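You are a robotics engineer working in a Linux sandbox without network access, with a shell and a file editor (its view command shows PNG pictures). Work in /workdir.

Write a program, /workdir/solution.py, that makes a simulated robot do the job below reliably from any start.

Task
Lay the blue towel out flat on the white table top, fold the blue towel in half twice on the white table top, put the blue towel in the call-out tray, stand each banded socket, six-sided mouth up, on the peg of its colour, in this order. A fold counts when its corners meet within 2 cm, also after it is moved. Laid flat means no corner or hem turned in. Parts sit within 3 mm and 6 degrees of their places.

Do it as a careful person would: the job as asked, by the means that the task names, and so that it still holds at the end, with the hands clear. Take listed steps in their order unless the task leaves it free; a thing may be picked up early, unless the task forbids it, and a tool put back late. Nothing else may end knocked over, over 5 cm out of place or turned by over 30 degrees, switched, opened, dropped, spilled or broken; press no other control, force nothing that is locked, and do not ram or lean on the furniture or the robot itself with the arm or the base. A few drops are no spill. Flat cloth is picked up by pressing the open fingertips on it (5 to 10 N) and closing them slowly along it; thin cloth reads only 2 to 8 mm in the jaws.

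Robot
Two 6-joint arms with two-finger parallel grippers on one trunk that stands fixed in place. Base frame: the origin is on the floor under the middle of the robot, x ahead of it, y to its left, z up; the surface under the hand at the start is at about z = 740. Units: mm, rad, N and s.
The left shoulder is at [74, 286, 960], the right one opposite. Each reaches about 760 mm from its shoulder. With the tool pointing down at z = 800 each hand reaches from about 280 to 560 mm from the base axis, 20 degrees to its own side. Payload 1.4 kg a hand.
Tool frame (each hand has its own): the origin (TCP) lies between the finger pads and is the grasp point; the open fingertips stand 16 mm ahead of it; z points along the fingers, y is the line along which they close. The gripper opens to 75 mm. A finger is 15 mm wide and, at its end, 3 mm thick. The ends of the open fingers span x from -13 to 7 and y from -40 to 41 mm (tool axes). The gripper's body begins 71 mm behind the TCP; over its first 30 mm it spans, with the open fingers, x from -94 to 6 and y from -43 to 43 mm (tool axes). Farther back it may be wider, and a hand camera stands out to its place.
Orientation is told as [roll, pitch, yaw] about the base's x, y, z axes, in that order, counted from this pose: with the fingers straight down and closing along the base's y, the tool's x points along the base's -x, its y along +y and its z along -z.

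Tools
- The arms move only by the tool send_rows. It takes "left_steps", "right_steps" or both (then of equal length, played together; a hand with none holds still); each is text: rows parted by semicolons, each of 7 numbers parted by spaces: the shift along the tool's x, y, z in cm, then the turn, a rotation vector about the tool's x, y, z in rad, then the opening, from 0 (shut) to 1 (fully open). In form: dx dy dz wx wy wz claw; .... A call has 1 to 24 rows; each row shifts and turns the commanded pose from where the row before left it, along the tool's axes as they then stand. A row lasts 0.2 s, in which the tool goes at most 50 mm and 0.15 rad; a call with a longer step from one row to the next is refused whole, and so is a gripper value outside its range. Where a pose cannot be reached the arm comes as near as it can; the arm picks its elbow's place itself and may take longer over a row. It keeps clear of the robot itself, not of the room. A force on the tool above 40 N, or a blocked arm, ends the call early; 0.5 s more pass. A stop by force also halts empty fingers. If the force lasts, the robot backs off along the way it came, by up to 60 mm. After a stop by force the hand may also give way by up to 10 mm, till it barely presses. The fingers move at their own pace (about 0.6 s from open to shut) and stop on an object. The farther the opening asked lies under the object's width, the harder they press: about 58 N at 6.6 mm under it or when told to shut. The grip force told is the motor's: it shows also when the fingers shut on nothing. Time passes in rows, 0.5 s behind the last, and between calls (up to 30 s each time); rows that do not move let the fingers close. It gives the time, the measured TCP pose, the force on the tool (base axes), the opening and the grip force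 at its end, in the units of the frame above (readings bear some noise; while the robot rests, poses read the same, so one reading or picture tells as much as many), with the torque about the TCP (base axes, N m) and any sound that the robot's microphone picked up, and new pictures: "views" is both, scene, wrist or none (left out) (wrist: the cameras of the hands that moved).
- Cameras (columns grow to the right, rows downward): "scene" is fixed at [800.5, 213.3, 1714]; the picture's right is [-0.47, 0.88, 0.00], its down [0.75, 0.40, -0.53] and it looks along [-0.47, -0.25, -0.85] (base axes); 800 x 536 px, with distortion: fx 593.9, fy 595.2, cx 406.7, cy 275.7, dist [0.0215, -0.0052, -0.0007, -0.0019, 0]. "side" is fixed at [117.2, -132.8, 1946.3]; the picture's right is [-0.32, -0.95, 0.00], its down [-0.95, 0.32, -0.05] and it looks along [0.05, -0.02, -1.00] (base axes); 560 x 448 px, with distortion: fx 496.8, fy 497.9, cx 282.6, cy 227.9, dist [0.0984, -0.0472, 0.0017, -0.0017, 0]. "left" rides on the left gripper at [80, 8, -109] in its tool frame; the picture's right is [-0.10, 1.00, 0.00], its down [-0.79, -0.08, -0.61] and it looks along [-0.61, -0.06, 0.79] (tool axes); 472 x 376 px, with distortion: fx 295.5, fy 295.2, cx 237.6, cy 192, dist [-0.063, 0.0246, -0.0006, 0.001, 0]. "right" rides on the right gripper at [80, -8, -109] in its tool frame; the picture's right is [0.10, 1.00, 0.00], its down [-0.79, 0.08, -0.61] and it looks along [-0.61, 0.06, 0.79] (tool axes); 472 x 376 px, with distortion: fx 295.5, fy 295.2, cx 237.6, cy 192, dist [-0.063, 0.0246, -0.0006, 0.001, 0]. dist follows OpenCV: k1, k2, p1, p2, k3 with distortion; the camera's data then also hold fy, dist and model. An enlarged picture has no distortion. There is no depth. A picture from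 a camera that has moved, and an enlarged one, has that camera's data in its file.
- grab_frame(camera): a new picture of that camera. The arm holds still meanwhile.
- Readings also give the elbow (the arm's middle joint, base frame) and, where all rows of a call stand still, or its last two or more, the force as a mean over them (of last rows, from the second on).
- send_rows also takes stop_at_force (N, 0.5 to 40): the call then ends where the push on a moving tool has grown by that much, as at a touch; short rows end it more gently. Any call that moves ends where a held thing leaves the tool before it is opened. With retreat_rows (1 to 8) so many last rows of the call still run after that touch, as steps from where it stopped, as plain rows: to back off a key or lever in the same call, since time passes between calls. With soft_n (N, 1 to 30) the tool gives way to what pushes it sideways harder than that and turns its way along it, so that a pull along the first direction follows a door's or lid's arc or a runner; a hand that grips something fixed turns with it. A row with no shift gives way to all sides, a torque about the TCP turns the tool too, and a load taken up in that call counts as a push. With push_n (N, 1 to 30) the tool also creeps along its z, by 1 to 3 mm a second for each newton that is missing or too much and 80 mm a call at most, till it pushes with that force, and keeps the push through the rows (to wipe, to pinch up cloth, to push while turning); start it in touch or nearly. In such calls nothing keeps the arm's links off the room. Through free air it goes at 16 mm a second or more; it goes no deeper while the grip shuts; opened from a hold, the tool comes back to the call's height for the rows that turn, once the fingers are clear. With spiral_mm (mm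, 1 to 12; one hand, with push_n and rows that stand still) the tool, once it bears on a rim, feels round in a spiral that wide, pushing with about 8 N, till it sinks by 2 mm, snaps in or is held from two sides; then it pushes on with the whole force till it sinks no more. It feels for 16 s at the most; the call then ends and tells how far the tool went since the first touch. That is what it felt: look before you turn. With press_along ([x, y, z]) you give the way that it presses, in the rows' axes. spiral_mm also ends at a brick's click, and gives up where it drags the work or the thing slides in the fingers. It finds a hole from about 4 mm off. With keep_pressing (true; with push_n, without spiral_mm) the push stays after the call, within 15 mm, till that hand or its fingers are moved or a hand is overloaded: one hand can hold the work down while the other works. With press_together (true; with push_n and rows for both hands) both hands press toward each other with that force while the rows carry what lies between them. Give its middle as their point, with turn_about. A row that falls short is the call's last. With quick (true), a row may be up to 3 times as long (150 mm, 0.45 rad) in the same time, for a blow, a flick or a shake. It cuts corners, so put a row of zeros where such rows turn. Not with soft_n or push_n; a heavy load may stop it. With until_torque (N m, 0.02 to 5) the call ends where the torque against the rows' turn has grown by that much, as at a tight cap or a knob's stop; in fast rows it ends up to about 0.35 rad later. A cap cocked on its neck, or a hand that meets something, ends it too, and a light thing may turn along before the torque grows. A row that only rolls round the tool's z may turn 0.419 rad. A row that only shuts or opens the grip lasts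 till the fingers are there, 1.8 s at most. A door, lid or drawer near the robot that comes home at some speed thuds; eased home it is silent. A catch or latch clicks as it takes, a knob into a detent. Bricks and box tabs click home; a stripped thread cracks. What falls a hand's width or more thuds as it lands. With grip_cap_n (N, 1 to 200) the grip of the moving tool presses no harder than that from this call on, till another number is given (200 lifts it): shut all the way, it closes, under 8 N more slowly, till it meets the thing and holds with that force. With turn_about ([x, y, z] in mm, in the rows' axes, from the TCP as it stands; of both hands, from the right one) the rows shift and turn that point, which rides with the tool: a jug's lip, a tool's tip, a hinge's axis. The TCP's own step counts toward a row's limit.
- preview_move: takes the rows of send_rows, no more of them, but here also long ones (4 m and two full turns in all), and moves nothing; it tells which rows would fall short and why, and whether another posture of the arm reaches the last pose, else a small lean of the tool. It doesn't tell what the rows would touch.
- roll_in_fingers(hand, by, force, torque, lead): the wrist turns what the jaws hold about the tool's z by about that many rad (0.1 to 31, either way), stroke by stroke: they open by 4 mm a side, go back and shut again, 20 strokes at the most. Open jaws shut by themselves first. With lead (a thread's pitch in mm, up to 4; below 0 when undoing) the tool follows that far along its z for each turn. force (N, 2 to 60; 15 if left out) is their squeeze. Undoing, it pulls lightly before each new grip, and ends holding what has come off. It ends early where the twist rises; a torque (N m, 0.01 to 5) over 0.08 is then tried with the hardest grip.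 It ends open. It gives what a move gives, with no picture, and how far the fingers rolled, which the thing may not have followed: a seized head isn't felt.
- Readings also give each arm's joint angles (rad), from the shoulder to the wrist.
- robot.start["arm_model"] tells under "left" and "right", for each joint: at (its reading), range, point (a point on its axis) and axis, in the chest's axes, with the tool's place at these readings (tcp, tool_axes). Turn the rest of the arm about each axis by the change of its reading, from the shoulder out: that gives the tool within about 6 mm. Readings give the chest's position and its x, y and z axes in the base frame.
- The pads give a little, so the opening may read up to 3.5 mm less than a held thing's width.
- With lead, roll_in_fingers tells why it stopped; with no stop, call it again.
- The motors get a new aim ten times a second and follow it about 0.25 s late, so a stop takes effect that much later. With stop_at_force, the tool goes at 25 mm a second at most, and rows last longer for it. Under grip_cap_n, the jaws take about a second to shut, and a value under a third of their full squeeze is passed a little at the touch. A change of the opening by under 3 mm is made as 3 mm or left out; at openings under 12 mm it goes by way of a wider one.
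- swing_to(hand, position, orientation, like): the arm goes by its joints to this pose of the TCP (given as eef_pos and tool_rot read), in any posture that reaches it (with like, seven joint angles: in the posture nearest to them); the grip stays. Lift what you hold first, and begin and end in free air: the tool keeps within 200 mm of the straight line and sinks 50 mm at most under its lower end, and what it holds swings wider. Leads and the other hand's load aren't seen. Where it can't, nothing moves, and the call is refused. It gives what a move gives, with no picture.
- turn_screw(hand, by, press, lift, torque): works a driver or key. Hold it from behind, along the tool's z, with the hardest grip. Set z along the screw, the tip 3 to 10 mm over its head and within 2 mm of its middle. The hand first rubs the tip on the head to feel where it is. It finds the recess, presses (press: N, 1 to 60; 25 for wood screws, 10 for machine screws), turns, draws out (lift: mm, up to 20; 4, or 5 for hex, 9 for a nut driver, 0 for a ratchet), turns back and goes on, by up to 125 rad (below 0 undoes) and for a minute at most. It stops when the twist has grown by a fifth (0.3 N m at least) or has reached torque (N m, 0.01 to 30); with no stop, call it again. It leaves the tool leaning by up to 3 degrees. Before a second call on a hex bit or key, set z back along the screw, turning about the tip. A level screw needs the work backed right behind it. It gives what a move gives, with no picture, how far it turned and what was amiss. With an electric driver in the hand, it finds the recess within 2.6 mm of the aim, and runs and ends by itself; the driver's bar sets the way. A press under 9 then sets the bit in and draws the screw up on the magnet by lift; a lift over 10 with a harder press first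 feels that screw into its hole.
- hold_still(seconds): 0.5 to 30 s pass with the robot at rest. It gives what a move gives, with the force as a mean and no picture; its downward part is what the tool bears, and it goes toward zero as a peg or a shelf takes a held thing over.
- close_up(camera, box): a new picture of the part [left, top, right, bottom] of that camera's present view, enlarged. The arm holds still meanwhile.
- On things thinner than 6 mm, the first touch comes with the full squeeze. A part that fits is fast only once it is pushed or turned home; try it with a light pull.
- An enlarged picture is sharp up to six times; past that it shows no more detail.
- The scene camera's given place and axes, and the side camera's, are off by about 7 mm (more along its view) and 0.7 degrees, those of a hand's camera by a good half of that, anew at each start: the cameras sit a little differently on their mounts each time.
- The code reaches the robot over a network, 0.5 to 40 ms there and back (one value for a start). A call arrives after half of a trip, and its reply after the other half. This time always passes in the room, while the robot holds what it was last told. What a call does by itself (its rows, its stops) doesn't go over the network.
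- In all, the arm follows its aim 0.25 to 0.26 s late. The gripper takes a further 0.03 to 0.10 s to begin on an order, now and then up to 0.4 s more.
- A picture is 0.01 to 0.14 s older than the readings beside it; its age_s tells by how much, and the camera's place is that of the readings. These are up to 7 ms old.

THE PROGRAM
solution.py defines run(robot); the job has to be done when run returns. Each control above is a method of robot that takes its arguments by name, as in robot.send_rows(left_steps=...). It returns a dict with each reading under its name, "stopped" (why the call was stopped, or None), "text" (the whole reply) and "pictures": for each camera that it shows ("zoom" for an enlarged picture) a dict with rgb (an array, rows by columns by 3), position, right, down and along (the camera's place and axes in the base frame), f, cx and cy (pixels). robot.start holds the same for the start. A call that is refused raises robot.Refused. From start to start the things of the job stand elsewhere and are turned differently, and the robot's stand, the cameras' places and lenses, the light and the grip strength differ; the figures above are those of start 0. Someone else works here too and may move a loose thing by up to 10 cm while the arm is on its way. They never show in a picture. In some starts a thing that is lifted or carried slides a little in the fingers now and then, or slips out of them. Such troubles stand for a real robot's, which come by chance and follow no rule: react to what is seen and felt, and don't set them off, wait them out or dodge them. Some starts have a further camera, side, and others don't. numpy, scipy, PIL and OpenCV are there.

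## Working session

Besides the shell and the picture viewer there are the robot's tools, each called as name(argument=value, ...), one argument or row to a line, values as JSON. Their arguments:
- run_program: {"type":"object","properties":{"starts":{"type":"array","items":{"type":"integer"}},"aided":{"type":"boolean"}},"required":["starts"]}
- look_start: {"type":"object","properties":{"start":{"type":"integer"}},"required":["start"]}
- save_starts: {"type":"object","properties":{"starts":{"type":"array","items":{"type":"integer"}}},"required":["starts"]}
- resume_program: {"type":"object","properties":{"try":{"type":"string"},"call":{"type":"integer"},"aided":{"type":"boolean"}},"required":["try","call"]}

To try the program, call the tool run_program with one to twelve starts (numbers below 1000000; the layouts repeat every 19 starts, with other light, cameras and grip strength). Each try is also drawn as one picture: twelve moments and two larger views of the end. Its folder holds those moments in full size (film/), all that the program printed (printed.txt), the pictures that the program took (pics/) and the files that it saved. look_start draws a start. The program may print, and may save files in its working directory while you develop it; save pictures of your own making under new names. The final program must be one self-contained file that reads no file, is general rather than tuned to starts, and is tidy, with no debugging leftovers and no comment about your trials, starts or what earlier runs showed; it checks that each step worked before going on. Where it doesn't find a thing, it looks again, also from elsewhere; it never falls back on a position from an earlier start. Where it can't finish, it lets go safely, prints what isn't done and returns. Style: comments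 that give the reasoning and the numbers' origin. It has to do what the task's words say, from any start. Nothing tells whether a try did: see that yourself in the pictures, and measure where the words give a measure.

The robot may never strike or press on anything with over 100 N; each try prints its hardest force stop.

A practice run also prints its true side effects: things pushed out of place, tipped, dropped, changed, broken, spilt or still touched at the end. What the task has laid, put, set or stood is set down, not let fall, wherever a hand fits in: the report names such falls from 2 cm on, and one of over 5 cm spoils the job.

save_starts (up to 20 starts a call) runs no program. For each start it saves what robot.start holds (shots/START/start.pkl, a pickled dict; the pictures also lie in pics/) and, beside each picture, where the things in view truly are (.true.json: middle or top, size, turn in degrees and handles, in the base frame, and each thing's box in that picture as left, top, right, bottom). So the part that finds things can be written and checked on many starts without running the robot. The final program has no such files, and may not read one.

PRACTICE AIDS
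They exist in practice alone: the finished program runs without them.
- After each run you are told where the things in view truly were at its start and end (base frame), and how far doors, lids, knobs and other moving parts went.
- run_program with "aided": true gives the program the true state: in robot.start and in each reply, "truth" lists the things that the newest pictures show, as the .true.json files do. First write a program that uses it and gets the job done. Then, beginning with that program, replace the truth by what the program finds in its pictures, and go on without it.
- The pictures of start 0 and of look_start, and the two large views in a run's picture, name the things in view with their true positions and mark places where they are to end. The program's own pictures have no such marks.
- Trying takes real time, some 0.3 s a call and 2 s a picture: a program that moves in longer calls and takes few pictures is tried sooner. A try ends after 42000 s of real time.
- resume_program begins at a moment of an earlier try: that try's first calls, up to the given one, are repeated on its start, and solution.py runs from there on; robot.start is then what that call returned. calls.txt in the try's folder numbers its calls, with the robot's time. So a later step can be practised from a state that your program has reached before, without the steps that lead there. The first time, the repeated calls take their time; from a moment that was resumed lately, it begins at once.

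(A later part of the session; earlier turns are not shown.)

```bash
cd /workdir && cat src/60_towel.py && cat src/50_outline.py
```

```text
# ----------------------------------------------------------------------------------------------
# Taking hold of the towel and letting it go
# ----------------------------------------------------------------------------------------------

PINCH_OPENING = 48.0  # the towel is stiff: between fingers much closer than 40 mm it does not buckle up
PINCH_FORCE = 7.0     # the task asks for 5 to 10 N
WIPE_FORCE = 2.5      # enough to draw the whole towel along
INSET = 9.0           # of the fingertips from the outline
HELD = INSET + 1.5 + PINCH_OPENING  # from the hem to where the cloth leaves the inner finger
SET_DOWN = 8.0        # height of the fingers' ends over the cloth's bed when they let go
SLOW = 60.0           # mm/s near things: the arm stops 0.25 s late, and at this pace stays well under 100 N
ARM_GAP = 60.0
LONGEST_HANG = 500.0  # held this high near a corner, the towel clears the tray and the sockets


class Cloth:
    def __init__(self, shop):
        self.shop, self.rig, self.lane = shop, shop.rig, shop.lane
        self.middle = shop.lane.place(TOWEL_SHORT / 2, 100)

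    def survey(self, park=True):
        """The towel's outlines in the fixed cameras, the one seen most from above first."""
        rig, shop = self.rig, self.shop
        if park:
            rig.park()
        for half in (340, 520):
            square = [self.middle + (x, y, 0) for x in (-half, half) for y in (-half, half)]
            views = [rig.look_at(name, square) for name in rig.fixed]
            outlines = [o for o in (Outline(view, self.middle, half + 100, shop.rail.covers) for view in views) if o.found]
            whole = [o for o in outlines if self.in_full_view(o)]
            if whole or not park:
                break
        outlines = sorted(whole or outlines, key=lambda o: -unit(o.view.p - o.middle)[2])
        if not outlines:
            raise GiveUp('the towel was not found')
        self.middle = outlines[0].middle
        return outlines

    def in_full_view(self, outline):
        arms = np.vstack([self.rig.body(hand, *self.rig.pose(hand)) for hand in HANDS])
        view, rim = outline.view, outline.rim[::10]
        sights = (rim - view.p) / np.linalg.norm(rim - view.p, axis=1, keepdims=True)
        return view.shows(rim, 3).all() and np.linalg.norm(np.cross(sights[:, None], arms - view.p), axis=-1).min() > 40

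    def holds(self, hand):
        return self.rig.jaws[hand] == 0 and self.rig.opening(hand) > 0.7  # empty jaws read 0, cloth 1.3 mm or more

    def plan_pinch(self, outline, hand, corner, yaw):
        """Cost, spot and tool axes of the best pinch at a corner, or None if it is out of reach.

        The ridge should run along `yaw`, where the cloth will be pulled taut; it then leaves no pleat.
        """
        rig, best = self.rig, None
        for turn in (0, 0.25, -0.25, 0.5, -0.5, 0.8, -0.8, 1.2, -1.2, 1.57):
            for flip in (0, np.pi):
                cost = 40 * abs(turn) + 8 * flip
                spot = outline.pinch_spot(corner, aim(yaw + turn), PINCH_OPENING, INSET, self.shop.free_for_fingers)
                if spot is None or (best and cost + dist(spot, corner) >= best[0]):
                    continue
                lean = rig.least_lean(hand, [spot, spot + 40 * UP], yaw + turn + flip)
                if lean is None:
                    continue
                R = aim(yaw + turn + flip, lean)
                cost += dist(spot, corner) + 25 * abs(lean)
                if (best is None or cost < best[0]) and min(rig.arm_gap({hand: (spot + up * UP, R)}) for up in (0, 65, 130)) > ARM_GAP:
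                    best = cost, spot, R
        return best

    def hover(self, hand, spot, R, height):
        """Brings the open hand over a spot. Returns its camera's view, or None if it did not get there."""
        rig = self.rig
        rig.jaws[hand] = FULL_OPENING
        over = rig.within_reach(hand, at_height(spot, TABLE_Z) + height * R[:, 2] / R[2, 2], R)
        rig.move({hand: rig.way_to(hand, *over)}, speed=240, rest=1)
        return rig.look(hand) if rig.reached(hand, over[0]) else None

    def aim_at_corner(self, hand, corner, spot, R, opening, inset):
        """The hand's own camera settles the last millimetres. None if the towel no longer lies as it was seen."""
        view = self.hover(hand, spot, R, 65)
        near = view and Outline(view, spot, 130, self.shop.rail.covers, least_area=1200)
        exact = near.pinch_spot(corner, R, opening, inset, self.shop.free_for_fingers) if near and near.found else None
        if exact is None or dist(exact, spot) > max(30, 0.65 * opening):
            return None
        return self.rig.within_reach(hand, at_height(exact, self.shop.bed(exact)), R, margin=0.02)

    def pinch_corners(self, grips):
        """Takes the cloth at corners: {hand: (corner, spot, axes)}. Where layers lie on each other, it takes a wider and firmer pinch."""
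        for opening, inset, force in ((PINCH_OPENING, INSET, PINCH_FORCE), (56.0, 14.0, 10.0), (72.0, 12.0, 15.0)):
            poses = {}
            for hand in [hand for hand in grips if not self.holds(hand)]:
                poses[hand] = self.aim_at_corner(hand, *grips[hand], opening, inset)
                if poses[hand] is None:
                    return False
            if not poses or self.close_on(poses, opening, force):
                return True
        return False

    def aim_at(self, outline, poses, height):
        """Corrects poses on the flat or folded towel by the hands' cameras, which see its hems from `height`.
        None if the towel no longer lies as it was seen."""
        exact = {}
        for hand, (spot, R) in poses.items():
            view = self.hover(hand, spot, R, height / R[2, 2] ** 2)  # a leaning camera sees the table only far ahead
            spot = view and outline.as_seen(spot, view, lambda points: self.rig.clear_of_fingers(hand, view, points))
            if spot is None:
                return None
            exact[hand] = at_height(spot, TABLE_Z), R
        return exact

    def pressing(self, hands, force):
        down = unit(sum(self.rig.axes(hand).T @ -UP for hand in hands))
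        return dict(push_n=force, press_along=down.tolist())

    def slide_jaws(self, hands, opening, force, motion=lambda a, b: np.zeros(6)):
        """Opens or shuts fingertips that press on the cloth, 6 mm a row. `motion` gives the hand's shift
        and turn in the base's axes while the opening goes from a to b."""
        rig = self.rig
        rig.jaws.update({hand: opening for hand in hands})
        for _ in range(5):  # a ridge that buckles between the fingers can pass for a loss and end the call
            now = max(rig.opening(hand) for hand in hands)
            openings = np.r_[np.linspace(now, opening, int(abs(opening - now) / 6) + 2), [opening] * 3]
            rows = {hand: [] for hand in hands}
            for hand in hands:
                R = rig.axes(hand)
                for a, b in zip(openings, openings[1:]):
                    shift, turn = np.split(motion(a, b), 2)
                    rows[hand].append(np.r_[R.T @ shift / 10, R.T @ turn, a / FULL_OPENING])  # the arm lags the jaws by a row
                    R = rot(turn) @ R
            if 'left the tool' not in (rig.send(rows, **self.pressing(hands, force))['stopped'] or ''):
                break

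    def touch_down(self, poses, opening, force, thick=2.0):
        rig, hands = self.rig, list(poses)
        rig.jaws.update({hand: opening for hand in hands})
        for height, speed in ((45, 150), (thick + 12, SLOW), (thick + 5, SLOW)):  # each step makes good what the last one fell short of
            goals = {hand: [(spot + height * UP, R)] for hand, (spot, R) in poses.items()}
            if rig.move(goals, speed=speed)['stopped'] or not all(rig.reached(hand, goals[hand][0][0]) for hand in hands):
                return False
        for hand in hands:
            rig.set_jaws(hand, [opening] * 8, **self.pressing([hand], force))
        return True

    def close_on(self, poses, opening=PINCH_OPENING, force=PINCH_FORCE, thick=2.0, **motion):
        if not self.touch_down(poses, opening, force, thick):
            return False
        rig = self.rig
        self.slide_jaws(list(poses), 0, force, **motion)
        return self.carry({hand: [(at_height(rig.tip(hand), spot[2] + 25 + thick), rig.axes(hand) if motion else R)]
                           for hand, (spot, R) in poses.items()}, speed=100)

    def carry(self, paths, **options):
        """Moves hands that hold cloth. Tells whether they got there and all still hold it."""
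        for _ in range(6):
            stopped = self.rig.move(paths, **options)['stopped']
            if not (stopped and 'left the tool' in stopped and all(map(self.holds, paths))):
                break
            # A ridge that settles in the jaws can pass for a loss and end the call; go on from there.
            passed = min(np.linalg.norm([pose[0] - self.rig.tip(hand) for pose in path], axis=1).argmin() for hand, path in paths.items())
            paths = {hand: path[passed:] for hand, path in paths.items()}
        return not stopped and all(map(self.holds, paths))

    def let_go(self, hands, along=np.zeros(3), opening=PINCH_OPENING):
        """Opens the fingers. Moving by half the opening meanwhile keeps the trailing finger at rest;
        a tilted hand also rises, or its lower finger would sink onto the cloth and drag it."""
        rig = self.rig
        rig.jaws.update({hand: opening for hand in hands})
        rig.move({hand: [(rig.tip(hand) + (along + abs(rig.axes(hand)[2, 1]) * UP) * opening / 2, rig.axes(hand))] for hand in hands}, speed=SLOW, rest=2)
        rig.shift(hands, UP * 50, speed=120)

    def back_off(self, hand):
        """Opens the fingers and draws them out of the cloth the way they point."""
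        self.rig.set_jaws(hand, [30] * 2)
        self.rig.shift(hand, -90 * self.rig.axes(hand)[:, 2], speed=120)

    def wipe(self, steps):
        """Both hands press lightly on the near corners and draw them toward the robot and apart.

        A step is (toward, apart, opening). Pressing harder, the fingertips would stick to the table.
        """
        rig, lane = self.rig, self.lane
        rig.jaws.update({hand: steps[-1][2] for hand in HANDS})
        rig.send({hand: [np.r_[rig.axes(hand).T @ (way * apart * lane.side - near * lane.out) / 10, 0, 0, 0, gap / FULL_OPENING]
                         for near, apart, gap in steps] for hand, way in zip(HANDS, (-1, 1))}, **self.pressing(HANDS, WIPE_FORCE))
        rig.move({hand: [(rig.tip(hand) + by, rig.axes(hand)) for by in (20 * UP, 60 * UP + 20 * lane.out)] for hand in HANDS}, speed=120)

    def put_down(self):
        """Draws whatever is still held onto the lane in a line, so that nothing falls and no heap forms."""
        rig, lane = self.rig, self.lane
        if all(map(self.holds, HANDS)) and np.linalg.norm(rig.tip('left') - rig.tip('right')) < 220:  # too close to move side by side
            self.back_off('left')
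        hands = [hand for hand in HANDS if self.holds(hand)]
        rig.park([hand for hand in HANDS if hand not in hands])
        paths = {}
        for hand in hands:
            tip, way = rig.tip(hand), []
            if tip[2] > TABLE_Z + 60 or lane.gap(tip) > 30:
                side = np.clip((tip - lane.origin) @ lane.side, 15, TOWEL_LONG)
                first, last = (side, side) if len(hands) == 2 else (60, 400) if hand == 'right' else (120, 15)
                high = max(tip[2] - TABLE_Z, 220) if lane.gap(tip) < 30 else max(tip[2] - TABLE_Z, LONGEST_HANG)
                way = [at_height(tip, TABLE_Z + high), lane.place(240, first, high), lane.place(240, first, min(high, 380))]
                tip = lane.place(60, last)
            paths[hand] = rig.carry_poses(hand, way + [at_height(tip, CLOTH_Z + 2 * SET_DOWN)], yaw_of(rig.axes(hand)))
        if hands:
            self.carry(paths, speed=150)
            self.let_go(hands)
            self.middle = lane.place(TOWEL_SHORT / 2, TOWEL_LONG / 2)

    def hem_poses(self, span, way, left_way=None):
        """Poses that lead the hem between the hands along (out, up) over the lane; the left end may lag."""
        rig, lane, inset = self.rig, self.lane, 15.0
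        line = rig.tip('right') - rig.tip('left')
        turn = wrap(heading(lane.side) - heading(line)) if dist(line, [0, 0]) > 150 else 0.0
        left_way = left_way or way
        sides = np.sqrt(span ** 2 - (np.subtract(way, left_way) ** 2).sum(1))
        return {'left': rig.carry_poses('left', [lane.place(out, inset, up) for out, up in left_way], heading(lane.side)),
                'right': rig.carry_poses('right', [lane.place(out, inset + side, up) for (out, up), side in zip(way, sides)],
                                         yaw_of(rig.axes('right')) + turn)}


# ----------------------------------------------------------------------------------------------
# The towel's outline on the table
# ----------------------------------------------------------------------------------------------

TOWEL_LONG, TOWEL_SHORT = 432.0, 294.0  # measured on the flat towel
TOWEL_DIAGONAL = np.hypot(TOWEL_LONG, TOWEL_SHORT)
TOWEL_AREA = TOWEL_LONG * TOWEL_SHORT
CLOTH_Z = TABLE_Z + 2.0


def balanced(view, blur):
    """The picture's logarithm, without the colour cast that its grey parts show."""
    light = np.log(cv2.GaussianBlur(view.rgb.astype(np.float32), (0, 0), blur) + 6)
    cast = light - light[..., 2:]
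    grey = (np.abs(cast) < [0.35, 0.2, 1]).all(-1) & (light[..., 1] > np.log(50))
    return light - np.median(cast[grey], 0) if grey.any() else light


def blueness(view):
    """About 0.5 on the towel, 0.25 in its sheen and 0 on the table."""
    r, g, b = np.moveaxis(balanced(view, 0.7), -1, 0)
    return np.minimum(0.55 * (b - r), 1.2 * (b - g))


class Corner:
    """A point that juts out of the outline. `trust` tells how much it looks like a true corner."""

    def __init__(self, point, sides, trust):
        self.point, self.sides, self.trust = point, sides, trust


class Outline:
    """The blue patch nearest to a place, as one view shows it on the table."""

    def __init__(self, view, near, half, tray, least_area=8000.0):
        self.view = view
        self.plan = Plan(at_height(near, CLOTH_Z), half, 1.0)
        points = self.plan.points()
        values = view.sample(points, blueness(view))
        blue = cv2.morphologyEx(np.uint8((np.nan_to_num(values) > 0.17) & ~tray(points)), cv2.MORPH_OPEN, np.ones((3, 3), np.uint8))
        patches = [c[:, 0] for c in cv2.findContours(blue, cv2.RETR_EXTERNAL, cv2.CHAIN_APPROX_NONE)[0]
                   if cv2.contourArea(c) > least_area]
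        self.found = bool(patches)
        if not self.found:
            return
        patch = min(patches, key=lambda c: dist(self.plan.place(c), near).min())
        self.mask = cv2.fillPoly(np.zeros_like(blue), [patch], 1)
        self.depths = cv2.distanceTransform(np.pad(self.mask, 1), cv2.DIST_L2, 5)[1:-1, 1:-1]
        self.area = float(self.mask.sum())
        rim = self.plan.place(patch)
        length = np.r_[0, np.cumsum(dist(rim, np.roll(rim, -1, 0)))]
        closed = np.vstack([rim, rim[:1]])
        self.rim = np.stack([np.interp(np.arange(0, length[-1], 1.05), length, c) for c in closed.T], 1)  # about 1 mm apart
        self.middle = self.plan.place(np.argwhere(self.mask).mean(0)[::-1])

    def depth(self, points):
        """How far inside the outline the points lie."""
        cells = self.plan.cells(points)
        return ndimage.map_coordinates(self.depths, [cells[..., 1], cells[..., 0]], order=1)

    def extreme(self, direction):
        return self.rim[(self.rim @ direction).argmax()]

    def corners(self):
        """A true corner is a sharp right angle between straight hems; the end of a fold seldom is."""
        rim = ndimage.gaussian_filter1d(self.rim, 1.0, axis=0, mode='wrap')
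        before, after = np.roll(rim, 22, 0) - rim, np.roll(rim, -22, 0) - rim
        angle = np.arccos(np.clip((before * after).sum(1) / np.linalg.norm(before, axis=1) / np.linalg.norm(after, axis=1), -1, 1))
        tips = np.flatnonzero((angle == ndimage.minimum_filter1d(angle, 35, mode='wrap')) & (angle < 2.5)
                              & (self.depth(rim + (before + after) / 3) > 0.5))
        corners = []
        for tip in tips:
            lines = [rim[(tip + way * np.arange(5, 36)) % len(rim)] for way in (-1, 1)]
            sides = [unit(line[-8:].mean(0) - line[:8].mean(0)) for line in lines]
            bow = sum(np.cross(line - line.mean(0), side)[:, 2].std() for line, side in zip(lines, sides))
            along = np.linalg.lstsq(np.stack([sides[0], -sides[1]], 1), lines[1].mean(0) - lines[0].mean(0), rcond=None)[0]
            apex = lines[0].mean(0) + along[0] * sides[0]
            blunt = dist(apex, self.rim).min()
            skew = np.degrees(np.arcsin(np.clip(sides[0] @ sides[1], -1, 1)))
            trust = 1 / (1 + (skew / 14) ** 2 + (bow / 1.5) ** 2 + (blunt / 4) ** 2)
            corners.append(Corner(apex if blunt < 4 else rim[tip], sides, trust))
        return corners

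    def hem_evidence(self, corner, held):
        """The share of the way from a corner to a held one along which a hem can be followed.

        A hem shows as the outline, or as a thin dark line where it lies on cloth; under cloth it does not show.
        """
        way = unit(at_height(held - corner, 0))
        along, across = np.arange(0, dist(held, corner) - 110), np.arange(-60.0, 61)  # the grip crumples the rest
        points = corner + along[:, None, None] * way + across[:, None] * np.cross(UP, way)
        light = np.log(10 + np.nan_to_num(self.view.sample(points))[..., 2])
        line = ndimage.gaussian_filter(light, (2.5, 1.5), order=(0, 2))
        depth = self.depth(points)
        grain = np.median(np.abs(line[depth > 5])) + 1e-6 if (depth > 5).any() else 1.0
        shown = np.where(depth > 5, np.clip(line / grain / 3 - 0.7, 0, 1), depth > 0)
        best = np.where(np.abs(across) < 8, 0.0, -np.inf)
        for row in shown[:len(shown) // 4 * 4].reshape(-1, 4, len(across)).mean(1):  # the path may veer by 2 mm in 4
            best = row + ndimage.grey_dilation(best, structure=-0.12 * np.abs(np.arange(-2, 3)))
        return best.max() / (len(along) // 4)

    def rectangle(self, along):
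        """Where the hems of a four-sided outline meet. The first side runs nearest to `along`, and the
        third corner lies to the left of it."""
        box = at_height(cv2.boxPoints(cv2.minAreaRect(self.rim[:, :2].astype(np.float32))), CLOTH_Z)
        if np.cross(box[1] - box[0], box[2] - box[1])[2] < 0:
            box = box[::-1]
        box = np.roll(box, -np.argmax([unit(b - a) @ along for a, b in zip(box, np.roll(box, -1, 0))]), 0)
        corners = []
        for k, corner in enumerate(box):
            ways = unit(box[k - 1] - corner), unit(box[(k + 1) % 4] - corner)
            u, v = ((self.rim - corner) @ way for way in ways)
            hems = u[(v > 20) & (v < 75) & (u < v)], v[(u > 20) & (u < 75) & (v < u)]
            corners.append(corner + sum(way * (np.median(hem) if len(hem) else 0) for way, hem in zip(ways, hems)))
        return np.array(corners)

    def pinch_spot(self, near, R, opening, inset, free):
        """The spot nearest to a point where both fingertips stand `inset` inside the cloth, or None."""
        spots = Plan(at_height(near, CLOTH_Z), 100, 2.0).points().reshape(-1, 3)
        half = R[:, 1] * (opening + 3) / 2  # a fingertip is 3 mm thick and 15 wide
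        wide = np.cross(R[:, 1], UP) * 7.5
        spots = spots[np.minimum.reduce([self.depth(spots + k * half + j * wide) for k in (-1, 0, 1) for j in (-1, 1)]) >= inset]
        behind = -R[:, 2] * 35 / -R[2, 2]  # where the fingers pass the height of a socket
        spots = spots[np.all([free(spots + k * half + j * behind) for k in (-1, 1) for j in (0, 1)], 0)]
        return spots[dist(spots, near).argmin()] if len(spots) else None

    def as_seen(self, spot, view, clear):
        """Where a hand's camera shows a spot of this outline, or None if the towel has been moved."""
        rim = ndimage.gaussian_filter1d(self.rim, 3.0, axis=0, mode='wrap')
        normals = np.cross(np.roll(rim, -4, 0) - np.roll(rim, 4, 0), UP)[::4]
        rim, normals = rim[::4], normals / np.linalg.norm(normals, axis=1, keepdims=True)
        normals *= np.sign(np.mean(self.depth(rim - 4 * normals) - self.depth(rim + 4 * normals)))
        across = np.arange(-20, 20.1, 0.5)
        lines = rim[:, None] + normals[:, None] * across[:, None]
        shown = clear(lines).all(1) & (dist(rim, view.p) < 2 * (view.p[2] - CLOTH_Z))  # flatter sights are too unsure
        if shown.sum() < 20:
            return None
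        rim, normals = rim[shown], normals[shown]
        profiles = np.nan_to_num(view.sample(lines[shown], blueness(view)))
        offset, fall = peak_of(-ndimage.gaussian_filter1d(profiles, 2.0, order=1, axis=1), across)
        found, nadir = rim + normals * offset[:, None], at_height(view.p, CLOTH_Z)
        spread = np.array([8.0, 8.0, 0.02, 0.012])  # shift, turn, and scale from an error in the camera's height

        def misfit(x):
            placed = spot + (rim - spot) @ rot([0, 0, x[2]]).T + [x[0], x[1], 0]
            return np.r_[((nadir + (placed - nadir) * (1 + x[3]) - found) * normals).sum(1) * (fall > 0.01) / 2, x / spread]

        fit = least_squares(misfit, np.zeros(4), loss='soft_l1', x_scale=spread)
        agree = (np.abs(fit.fun[:-4]) < 2) & (fall > 0.01)
        print('as_seen', fmt(fit.x, 3), len(agree), '%.2f' % agree.mean())
        return spot + [fit.x[0], fit.x[1], 0] if agree.mean() > 0.6 else None


def lowest_point(views, held, clear_of_fingers):
    """The lowest point of the cloth that hangs from `held`, carved from a hand camera's views, or None.

    A single view gives no depth; the cloth is then taken to hang straight under the hand.
    """
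    cell = 3.0
    points = Plan(at_height(held, 0), 135, cell).points() + np.arange(held[2] - 545, held[2] - 110, cell)[:, None, None, None] * UP
    cloth, seen = np.ones(points.shape[:-1], bool), 0
    for view in views:
        # The tip is often pale with sheen. So is a window, but not in the same place from all sides.
        blue = view.sample(points, cv2.dilate(np.float32(blueness(view) > 0.11), np.ones((5, 5), np.uint8)))
        clear = clear_of_fingers(view, points)
        cloth &= ~clear | (blue > 0.5)
        seen = seen + clear
    if len(views) == 1:
        cloth &= np.abs((points - held) @ unit(at_height(held - views[0].p, 0))) < 6
    parts, count = ndimage.label(cloth & (seen >= min(len(views), 3)), np.ones((3, 3, 3)))
    if not count:
        return None
    sizes = np.bincount(parts.ravel())
    towel = points[(parts > 0) & (sizes[parts] > 0.1 * sizes[1:].max())]
    bottom = towel[:, 2].min()
    tip = towel[towel[:, 2].argmin()]
    return at_height(towel[(towel[:, 2] < bottom + 20) & (dist(towel, tip) < 25)].mean(0), bottom + cell)
```

```bash
cd /workdir && cat src/64_fold.py && cat src/80_job.py
```

```text
# ----------------------------------------------------------------------------------------------
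# Planning the folds and the way into the tray
# ----------------------------------------------------------------------------------------------

PACKET_LONG, PACKET_WIDE = TOWEL_LONG / 2, TOWEL_SHORT / 2
END_INSET = 22.0  # from the short hems to the pinches of the first fold
HALF_DROP = (TOWEL_SHORT - PINCH_OPENING) / 2  # how far the halves hang under these pinches
CREASE_GRIP, CREASE_OPENING = (25.0, 7.5), 45.0  # for the second fold: from the short hem and from the first crease
# The second fold's half circle: degrees, height, tilt, and what is added to the radius. It starts slack, so that the
# cloth buckles and is not dragged. It ends high, as the whole weight of the upper half would draw the lower one along.
PAGE_TURN = ((20, 60, 0.0, -8), (35, 60, 0.2, -8), (50, 50, 0.4, -8), *((angle, 45, 0.4, 0) for angle in range(65, 141, 15)),
             (155, 55, 0.4, 0), (168, 55, 0.4, 2), (172, 35, 0.4, 2), (175, 15, 0.4, 3))
SPINE_OPENING, SPINE_DEEP = 55.0, 35.0
SPINE_ASIDE = 35.0  # from the spine's middle toward the open side, so that the pull runs to the corners
TRAILER = 110.0  # from the grip on the spine to the middle of what drags on the table
SCOOP_LEANS = (0.0, 0.1, -0.1, 0.2, -0.2, 0.3, -0.3, 0.4, -0.4, 0.5, 0.6)


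def scoop_axes(yaw, lean, facing, layers, opening):
    """Tilted so that the outer fingertip runs on the table while the inner one bears on the layers."""
    return trailing(aim(yaw, lean), facing, layers / max(opening, 11.5))


class Bed:
    """Where the folded towel lies: from the first crease's left end, `along` that crease and `out` to the hems."""

    def __init__(self, corner, along, length=TOWEL_LONG):
        self.corner, self.along, self.out, self.length = at_height(corner, TABLE_Z), along, np.cross(UP, along), length

    def place(self, along, out, up=0.0):
        return self.corner + along * self.along + out * self.out + up * UP


class FoldPlans:
    """The hands' ways for a bed. Each plan comes with its strain: about the radians by which the arms'
    reach keeps the hands off their best poses, and infinity where there is no way."""

    def __init__(self, shop):
        self.shop, self.rig = shop, shop.rig

    def best_bed(self):
        """The bed on which all three steps strain least. Swinging the hanging towel round would shift its halves."""
        shop, choices = self.shop, []
        for out, side, turn in product(range(40, 130, 20), range(-160, 50, 20), (-0.15, 0, 0.15)):
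            bed = Bed(shop.lane.place(out, side), rot(turn * UP) @ shop.lane.side)
            corner = np.array([toward(angle) for angle in np.radians(np.arange(30, 151, 10))]) * np.hypot(PACKET_LONG + 10, PACKET_WIDE)
            swept = np.array([bed.place(along, out) for along in np.linspace(-10, TOWEL_LONG + 10, 9) for out in (-5, 60, 120, 190)]
                             + [bed.place(PACKET_LONG + along, out) for along, out, _ in corner])
            if shop.gap(swept).min() > 15 and shop.edge.depth(swept).min() > 10:
                choices.append((self.first_fold(bed)[0] + abs(turn) + abs(side) / 1000, bed))
        best = (np.inf, None)
        for strain, bed in sorted(choices, key=lambda choice: choice[0]):
            strain += self.page_turn(bed)[0] if strain < best[0] else 0
            strain += self.into_tray(Bed(bed.place(PACKET_LONG, 0), bed.along))[0] if strain < best[0] else 0
            best = min(best, (strain, bed), key=lambda choice: choice[0])
        if best[1] is None:
            raise GiveUp('there is no place on the table where the hands can fold the towel')
        print('bed', '%.2f' % best[0], fmt(best[1].corner), '%.0f' % np.degrees(heading(best[1].along)))
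        return best[1]

    def first_fold(self, bed, leans=(0.4, 0.2)):
        """Strain and poses that lower the hanging halves and draw them toward the robot, crease first.

        The fingers trail where the arm needs that for its reach.
        """
        paths, strain = {}, 0.0
        for hand, along, lean in zip(HANDS, (END_INSET, TOWEL_LONG - END_INSET), leans):
            paths[hand], R = [], aim(heading(bed.along), lean)
            for out, up in ((190, HALF_DROP + 37), (186, HALF_DROP + 12), (136, HALF_DROP - 16), (36, 24), (16, SET_DOWN + 2)):
                tip = bed.place(along, out, up)
                trail = next((t for t in np.arange(0, 0.9, 0.1) if self.rig.room(hand, tip, trailing(R, -bed.out, t)) > 0.05), None)
                if trail is None:
                    return np.inf, None
                paths[hand].append((tip, trailing(R, -bed.out, trail)))
                strain += trail / 6
        return strain, paths

    @staticmethod
    def half_circle(bed, lean):
        """Poses that lead the crease's left end round its middle to the right end. The fingers lean only at the start."""
        poses = []
        for angle, up, tilt, more in PAGE_TURN:
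            spoke = rot(-np.radians(angle) * UP) @ -bed.along
            tip = bed.place(bed.length / 2, 0, up) + (bed.length / 2 - CREASE_GRIP[0] + more) * spoke
            poses.append((tip, trailing(aim(heading(spoke), lean * max(1 - angle / 140, 0)), np.cross(spoke, UP), tilt)))
        return poses

    def page_turn(self, bed):
        """Strain, and the right hand's lean at the crease's left end."""
        for lean in SCOOP_LEANS:
            scoop = [(bed.place(*CREASE_GRIP, up), scoop_axes(heading(-bed.along), lean, -bed.out, 3, CREASE_OPENING)) for up in (0, 100)]
            if all(self.rig.room('right', *pose) > 0.08 for pose in scoop + self.half_circle(bed, lean)):
                return 2 * abs(lean), lean
        return np.inf, None

    def drag_way(self, packet):
        """The fingers' way with the spine, from the packet's left end over the tray's near rim into the bay.

        The packet follows like a trailer. Lists the fingers' place and the packet's heading.
        """
        forward, step = self.shop.into_bay(), 10.0
        wall = at_height(self.shop.rail.place(BAY_CENTRE) - BAY_HALF[1] * forward, TABLE_Z)
        tip, course = packet.place(SPINE_DEEP + 15, PACKET_WIDE / 2 + Q.get('aside', 0)), heading(-packet.along)
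        tail, way, last = tip + TRAILER * packet.along, [], PACKET_LONG - SPINE_DEEP + 42
        while (tip - wall) @ forward < last and len(way) < 150:
            ahead = wall + ((tip - wall) @ forward + 70) * forward
            course += np.clip(wrap(heading(ahead - tip) - course), -step / 80, step / 80)
            tip = tip + step * toward(course)
            tail = tip - TRAILER * unit(tip - tail)
            # The rim is 28 mm high, and the spine droops beside the fingers.
            up = np.interp((tip - wall) @ forward, [-110, -45, 20, 90, last - 20, last], [28, 48, 56, 52, 42, 26])
            way.append((tip + up * UP, heading(tip - tail)))
        return way[::-1][::4][::-1]

    def into_tray(self, packet):
        """Strain, hand, spot and yaw and lean for the scoop, and poses into the bay."""
        rig, shop, way, best = self.rig, self.shop, self.drag_way(packet), (np.inf, None, None, None)
        tails = np.array([tip - TRAILER * toward(course) for tip, course in way])
        crossing = np.abs(shop.rail.tray_gap(tails) - 60).argmin()
        strain = 2 * abs(wrap(way[crossing][1] - heading(shop.into_bay()))) + sum(dist(tails, place).min() < 115 for place in shop.sockets.values())
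        spot, facing = packet.place(SPINE_DEEP - SPINE_OPENING / 2, PACKET_WIDE / 2 + Q.get('aside', 0)), -packet.along
        for hand, turn in product(HANDS, (-np.pi / 2, np.pi / 2)):
            yaw = heading(facing) + turn
            for lean in SCOOP_LEANS:
                first, last = (scoop_axes(yaw, lean, facing, 4, opening) for opening in (SPINE_OPENING, 0))
                if min(rig.room(hand, spot, first), rig.room(hand, spot + 120 * UP, first), rig.room(hand, spot - 45 * facing, last)) > 0.06:
                    steps = [self.drawing(hand, tip, course, turn) for tip, course in way]
                    best = min(best, (strain + 2 * abs(lean) + max(off for off, _ in steps), hand, (spot, yaw, lean), [pose for _, pose in steps]),
                               key=lambda choice: choice[0])
                    break
        return best

    def drawing(self, hand, tip, course, turn):
        """Strain and pose of a hand that draws the packet. It leans outward and lags in its turn as its reach needs."""
        tipping = np.cross(unit(at_height(tip - SHOULDER[hand], 0)), UP)
        for lean, lag in sorted(product(np.arange(0, 1.25, 0.1), np.arange(-0.6, 0.61, 0.15)), key=lambda off: np.abs(off).sum()):
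            R = rot(tipping * lean) @ trailing(aim(course + turn + lag), toward(course), 0.3)
            if self.rig.room(hand, tip, R, 0) > 0.05:
                return lean + abs(lag), (tip, R)
        return np.inf, None


# ----------------------------------------------------------------------------------------------
# Folding the towel and putting it in the tray
# ----------------------------------------------------------------------------------------------

class Towel(Laying):
    def __init__(self, shop):
        super().__init__(shop)
        self.plans = FoldPlans(shop)
        self.along = shop.lane.side  # the way that the towel's long hems run

    def fold_into_tray(self):
        """Takes the towel from state to state. A step that has left it as it lay is tried again;
        if that does not help, or if a step has spoilt it, it is laid out anew."""
        steps = self.fold_lengthwise, self.fold_across, self.put_in_tray
        states = (lambda outline: all(self.good_hems(outline)),
                  lambda outline: self.is_folded(outline, TOWEL_LONG),
                  lambda outline: self.is_folded(outline, PACKET_LONG),
                  self.is_in_tray)
        outline, done, tries = self.lay_out(False), 0, 0
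        while done < len(steps):
            made = steps[done](outline)
            self.put_down()
            outline = self.survey()[0]
            print('STEP', done, made); fold_data(self, done + made)
            if made and states[done + 1](outline):
                done, tries = done + 1, 0
            elif tries < 2 and states[done](outline):
                tries += 1
            else:
                outline, done, tries = self.lay_out(True), 0, 0

    def fold_lengthwise(self, outline):
        """Both hands pinch the towel along its middle and lift it: the ridge becomes the crease,
        and the halves hang corner to corner. Then it is laid on the table again."""
        rig, bed = self.rig, self.plans.best_bed()
        box = outline.rectangle(self.lane.side)
        ends = np.array([box[0] + box[3], box[1] + box[2]]) / 2
        along = unit(ends[1] - ends[0])
        spots = ends + np.outer([END_INSET, -END_INSET], along)
        # A hand keeps one lean all the way, so as not to wring the crease.
        leans = [[lean for lean in np.arange(0, 0.81, 0.05) if all(rig.room(hand, spot + up * UP, aim(heading(along), lean)) > 0.06 for up in (0, 90))]
                 for hand, spot in zip(HANDS, spots)]
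        strain, leans = min(((self.plans.first_fold(bed, pair)[0] + sum(pair), pair) for pair in product(*leans)), default=(np.inf, None))
        print('fold1', strain, leans)
        grips = strain < np.inf and self.aim_at(outline, {hand: (spot, aim(heading(along), lean)) for hand, spot, lean in zip(HANDS, spots, leans)}, 100)
        if not (grips and self.close_on(grips)):
            return False
        if not self.carry({hand: [(at_height(rig.tip(hand), CLOTH_Z + HALF_DROP + 40), rig.axes(hand))] for hand in HANDS}, speed=100):
            return False
        spare = dist(*spots) - (TOWEL_LONG - 2 * END_INSET)
        paths = self.plans.first_fold(bed, leans)[1]
        paths['right'] = [(tip + spare * bed.along, R) for tip, R in paths['right']]
        if not self.carry(paths, speed=100):
            return False
        self.let_go(HANDS, -bed.out)
        self.middle, self.along = bed.place(TOWEL_LONG / 2, PACKET_WIDE / 2), bed.along
        return True

    def bed_of(self, outline):
        """Set by the far corners, so that a fold across the bed's middle brings these together."""
        box = outline.rectangle(self.along)
        along = unit(box[2] - box[3])
        return Bed(box[0], along, (box[2] + box[3] - 2 * box[0]) @ along)

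    def scoop(self, hand, spot, yaw, lean, facing, layers, opening, follow):
        """Takes all layers at a folded edge: the inner finger pins them while the outer one runs under them
        from the bare table. The hand follows the outer finger by the share `follow` of the jaws' stroke."""
        def motion(a, b):
            before, after = (scoop_axes(yaw, lean, facing, layers, gap) for gap in (a, b))
            return np.r_[follow * (b - a) * facing, rotvec(after @ before.T)]

        return self.close_on({hand: (spot, scoop_axes(yaw, lean, facing, layers, opening))}, opening, 7.5, 2.0 * layers, motion=motion)

    def fold_across(self, outline):
        """The right hand scoops up the crease at the left end, and turns that half over like a page.

        The crease is stiff and leads the rest of the half round with it, so the layers stay as they lie.
        The hand's own camera first finds both of the crease's ends.
        """
        seen = self.bed_of(outline)
        lean, ends = self.plans.page_turn(seen)[1], []
        print('fold2', fmt(seen.corner), '%.0f' % np.degrees(heading(seen.along)), lean, '%.0f' % seen.length)
        if lean is None:
            return False
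        for along, R in ((seen.length - CREASE_GRIP[0], trailing(aim(heading(seen.along)), -seen.out, 0.2)),
                         (CREASE_GRIP[0], scoop_axes(heading(-seen.along), lean, -seen.out, 3, CREASE_OPENING))):
            exact = self.aim_at(outline, {'right': (seen.place(along, CREASE_GRIP[1]), R)}, 120)
            if exact is None:
                return False
            ends.append(exact['right'][0])
        along = unit(ends[0] - ends[1])
        bed = Bed(Bed(ends[1], along).place(*np.negative(CREASE_GRIP)), along, dist(*ends) + 2 * CREASE_GRIP[0])
        if not self.scoop('right', ends[1], heading(-along), lean, -bed.out, 3, CREASE_OPENING, 0.5):
            return False
        snap(self, 'scooped', seen)
        poses = self.plans.half_circle(bed, lean)
        if not (self.carry({'right': poses[:-2]}, speed=80) and self.carry({'right': poses[-2:]}, speed=SLOW)):
            return False
        snap(self, 'turned')
        self.let_go(['right'], -bed.out, 34.0)
        self.middle, self.along = bed.place(1.5 * PACKET_LONG, PACKET_WIDE / 2), bed.along
        return True

    def put_in_tray(self, outline):
        """Scoops up the packet's spine and draws it over the rim. The rest stays flat, so the layers keep their places.

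        The hand follows by more than half of the jaws' stroke, as a taut top layer would be drawn off the others.
        """
        rig = self.rig
        self.shop.follow_tray()
        packet, forward = self.bed_of(outline), self.shop.into_bay()
        strain, hand, grip, poses = self.plans.into_tray(packet)
        print('into tray', hand, '%.2f' % strain, grip and grip[2])
        if hand is None:
            return False
        spot, yaw, lean = grip
        exact = self.aim_at(outline, {hand: (spot, scoop_axes(yaw, lean, -packet.along, 4, SPINE_OPENING))}, 120)
        if not (exact and self.scoop(hand, exact[hand][0], yaw, lean, -packet.along, 4, SPINE_OPENING, Q.get('follow', 0.55))):
            return False
        snap(self, 'scooped')
        if not self.carry({hand: poses}, speed=80):
            return False
        snap(self, 'dragged')
        R = rig.axes(hand)
        ahead = 25 * R[:, 1] * np.sign(R[:, 1] @ forward)
        rig.jaws[hand] = 50.0  # the outer finger makes way for the spine to unroll, and must not sink in doing so
        rig.shift(hand, at_height(ahead, abs(ahead[2])), speed=SLOW, rest=2)
        rig.shift(hand, 20 * UP - 50 * R[:, 2], speed=SLOW)
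        self.middle, self.along = poses[-1][0] - 70 * forward, -forward
        return True

    def is_folded(self, outline, length):
        """Layers that do not meet make the outline larger than the packet should be, or leave its corners blunt."""
        box = outline.rectangle(self.along)
        over = dist(box, np.roll(box, -1, 0)) - np.tile([length, TOWEL_SHORT / 2], 2)
        blunt = dist(box[:, None], outline.rim).min(1)
        print('folded? over', fmt(over), 'blunt', fmt(blunt), 'area %.3f' % (outline.area / length / TOWEL_SHORT * 2))
        return np.abs(over).max() < 17 and blunt.max() < 18 and outline.area < 1.12 * length * TOWEL_SHORT / 2

    def is_in_tray(self, outline):
        self.shop.follow_tray()
        rail = self.shop.rail
        beyond = (np.abs(rail.local(outline.rim) - BAY_CENTRE)[:, :2] - BAY_HALF).max()
        print('beyond the bay %.0f' % beyond)
        return self.is_folded(outline, PACKET_LONG) and beyond < 8


# ----------------------------------------------------------------------------------------------
# The job
# ----------------------------------------------------------------------------------------------

TIME_LIMIT = 3000.0


class Shop:
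    """What is known of the workplace: the tray, the table's edge, the sockets and the towel's lane."""

    def __init__(self, rig, calibration):
        self.rig, self.rail = rig, calibration.rail
        self.edge = TableEdge(self.rail, [fitted for name, _, fitted, _ in calibration.sightings if name in HANDS]
                              + [self.rail.seen_from(view) for view in rig.fixed.values()])
        self.sockets = {}
        self.lane = None
        self.bay_filling = 0.0
        rig.ground = self.ground

    def gap(self, points, but=None):
        """Distance on the table to the tray or the nearest socket's side."""
        gaps = [self.rail.tray_gap(points)] + [dist(points, place) - 14 for k, place in self.sockets.items() if k != but]
        return np.min(gaps, 0)

    def ground(self, points):
        """Height of what stands near the points."""
        heights = [np.where(self.rail.tray_gap(points) < 25, RAIL_Z + PEG_HEIGHT - 1, TABLE_Z)]
        heights += [np.where(dist(points, place) < 39, place[2] + HALF_LENGTH + 1, TABLE_Z) for place in self.sockets.values()]
        return np.max(heights, 0)

    def out_of_time(self):
        return self.rig.reply['clock'] > TIME_LIMIT

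    def follow_tray(self):
        """Checks in the fixed cameras whether the tray has been moved, and notes its new place if so."""
        rail, fits = self.rail, []
        for name in self.rig.fixed:
            view = self.rig.look_at(name, rail.place([(x, y, 0) for x in (-140, 120) for y in (-260, 260)]))
            score, found = search_rail(view, rail.origin, 120, rail.yaw + np.radians(np.arange(-30, 31, 3)))
            fit, shift, turn = Sight(view, found.origin).fit_rail(found, found.origin, 200)
            print('tray', name, '%.2f %.2f' % (score, fit), fmt(found.origin + shift - rail.origin, 1), '%.3f' % (found.yaw + turn - rail.yaw))
            if score > 0.2 and fit > 0.2:
                fits.append((fit, Rail(*(found.origin + shift)[:2], found.yaw + turn)))
        if fits and all(dist(found.place(PEGS), rail.place(PEGS)).max() > 6 for _, found in fits):
            self.rail = max(fits, key=lambda fit: fit[0])[1]

    def into_bay(self):
        """The bay's long axis, pointing away from the lane."""
        return self.rail.R[:, 1] * np.sign(self.rail.R[:, 1] @ (self.rail.origin - self.lane.place(0, TOWEL_LONG / 2)))

    def free_for_fingers(self, points):
        in_bay = (np.abs(self.rail.local(points) - BAY_CENTRE)[..., :2] < BAY_HALF - 15).all(-1)
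        return in_bay | (self.gap(points) > 20) & (self.edge.depth(points) > 8) & (chest_gap(at_height(points, 800)) > 10)

    def is_open_table(self, points):
        """Within the lane's length and in front of the table's middle, clear of its edge and of the chest."""
        side = (points - self.lane.origin) @ self.lane.side
        return (side < TOWEL_DIAGONAL + 30) & (self.edge.depth(points) > 15) & (self.edge.depth(points) < 620) & (points[..., 0] > CHEST[1, 0] + 5)

    def bed(self, points):
        """Height of what a thing at the points rests on: the table, the rail, or the bay's floor and what is in it."""
        on_rail = self.rail.local(points)[..., 0] < BAY_CENTRE[0] - BAY_HALF[0]
        return np.where(self.rail.tray_gap(points) > 0, TABLE_Z, np.where(on_rail, RAIL_Z, TABLE_Z + 4 + self.bay_filling))


def clear_lane(shop, sockets):
    """Chooses the towel's lane, and moves aside the sockets that the towel would sweep over."""
    sockets.survey(range(9))
    shop.lane = lane = Lane(shop.rail, shop.edge, shop.sockets.values())
    corners = [lane.place(out, side) for out in (0, lane.depth - 30) for side in (0, TOWEL_DIAGONAL)]
    corners.append(shop.rail.place(BAY_CENTRE) - BAY_HALF[1] * shop.into_bay())
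    swept = cv2.convexHull(np.float32(np.vstack([Cloth(shop).survey()[0].rim, corners])[:, :2]))
    sockets.clear(lambda place, margin: -cv2.pointPolygonTest(swept, (float(place[0]), float(place[1])), True) < SOCKET_BERTH + margin)


def let_go_safely(rig):
    """Lowers whatever is still held till it rests, and takes the hands away."""
    for hand in HANDS:
        if rig.jaws[hand] == 0 and rig.opening(hand) > 0.7:
            rig.go(hand, at_height(rig.tip(hand), min(rig.tip(hand)[2], CARRY_Z + HALF_LENGTH)), speed=100)
            rig.set_jaws(hand, [0] * 20, push_n=2.0, press_along=(rig.axes(hand).T @ -UP).tolist())
            rig.set_jaws(hand, [PINCH_OPENING] * 3)
    rig.park()


def run(robot):
    rig = Rig(robot)
    undone = 'the towel is not folded in the tray, and the sockets are not on their pegs'
    try:
        calibration = Calibration(rig)
        calibration.run()
        shop = Shop(rig, calibration)
        sockets = Sockets(shop)
        clear_lane(shop, sockets)
        Towel(shop).fold_into_tray()
        undone, shop.bay_filling = 'not all sockets are on their pegs', 10.0
        missing = sockets.stand_all()
        print('Not done: no socket stands on the peg for ' + ', '.join(missing) if missing else 'The job is done.')
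    except (GiveUp, robot.Refused) as reason:
        print('Not done: %s (%s).' % (undone, reason))
    let_go_safely(rig)
```

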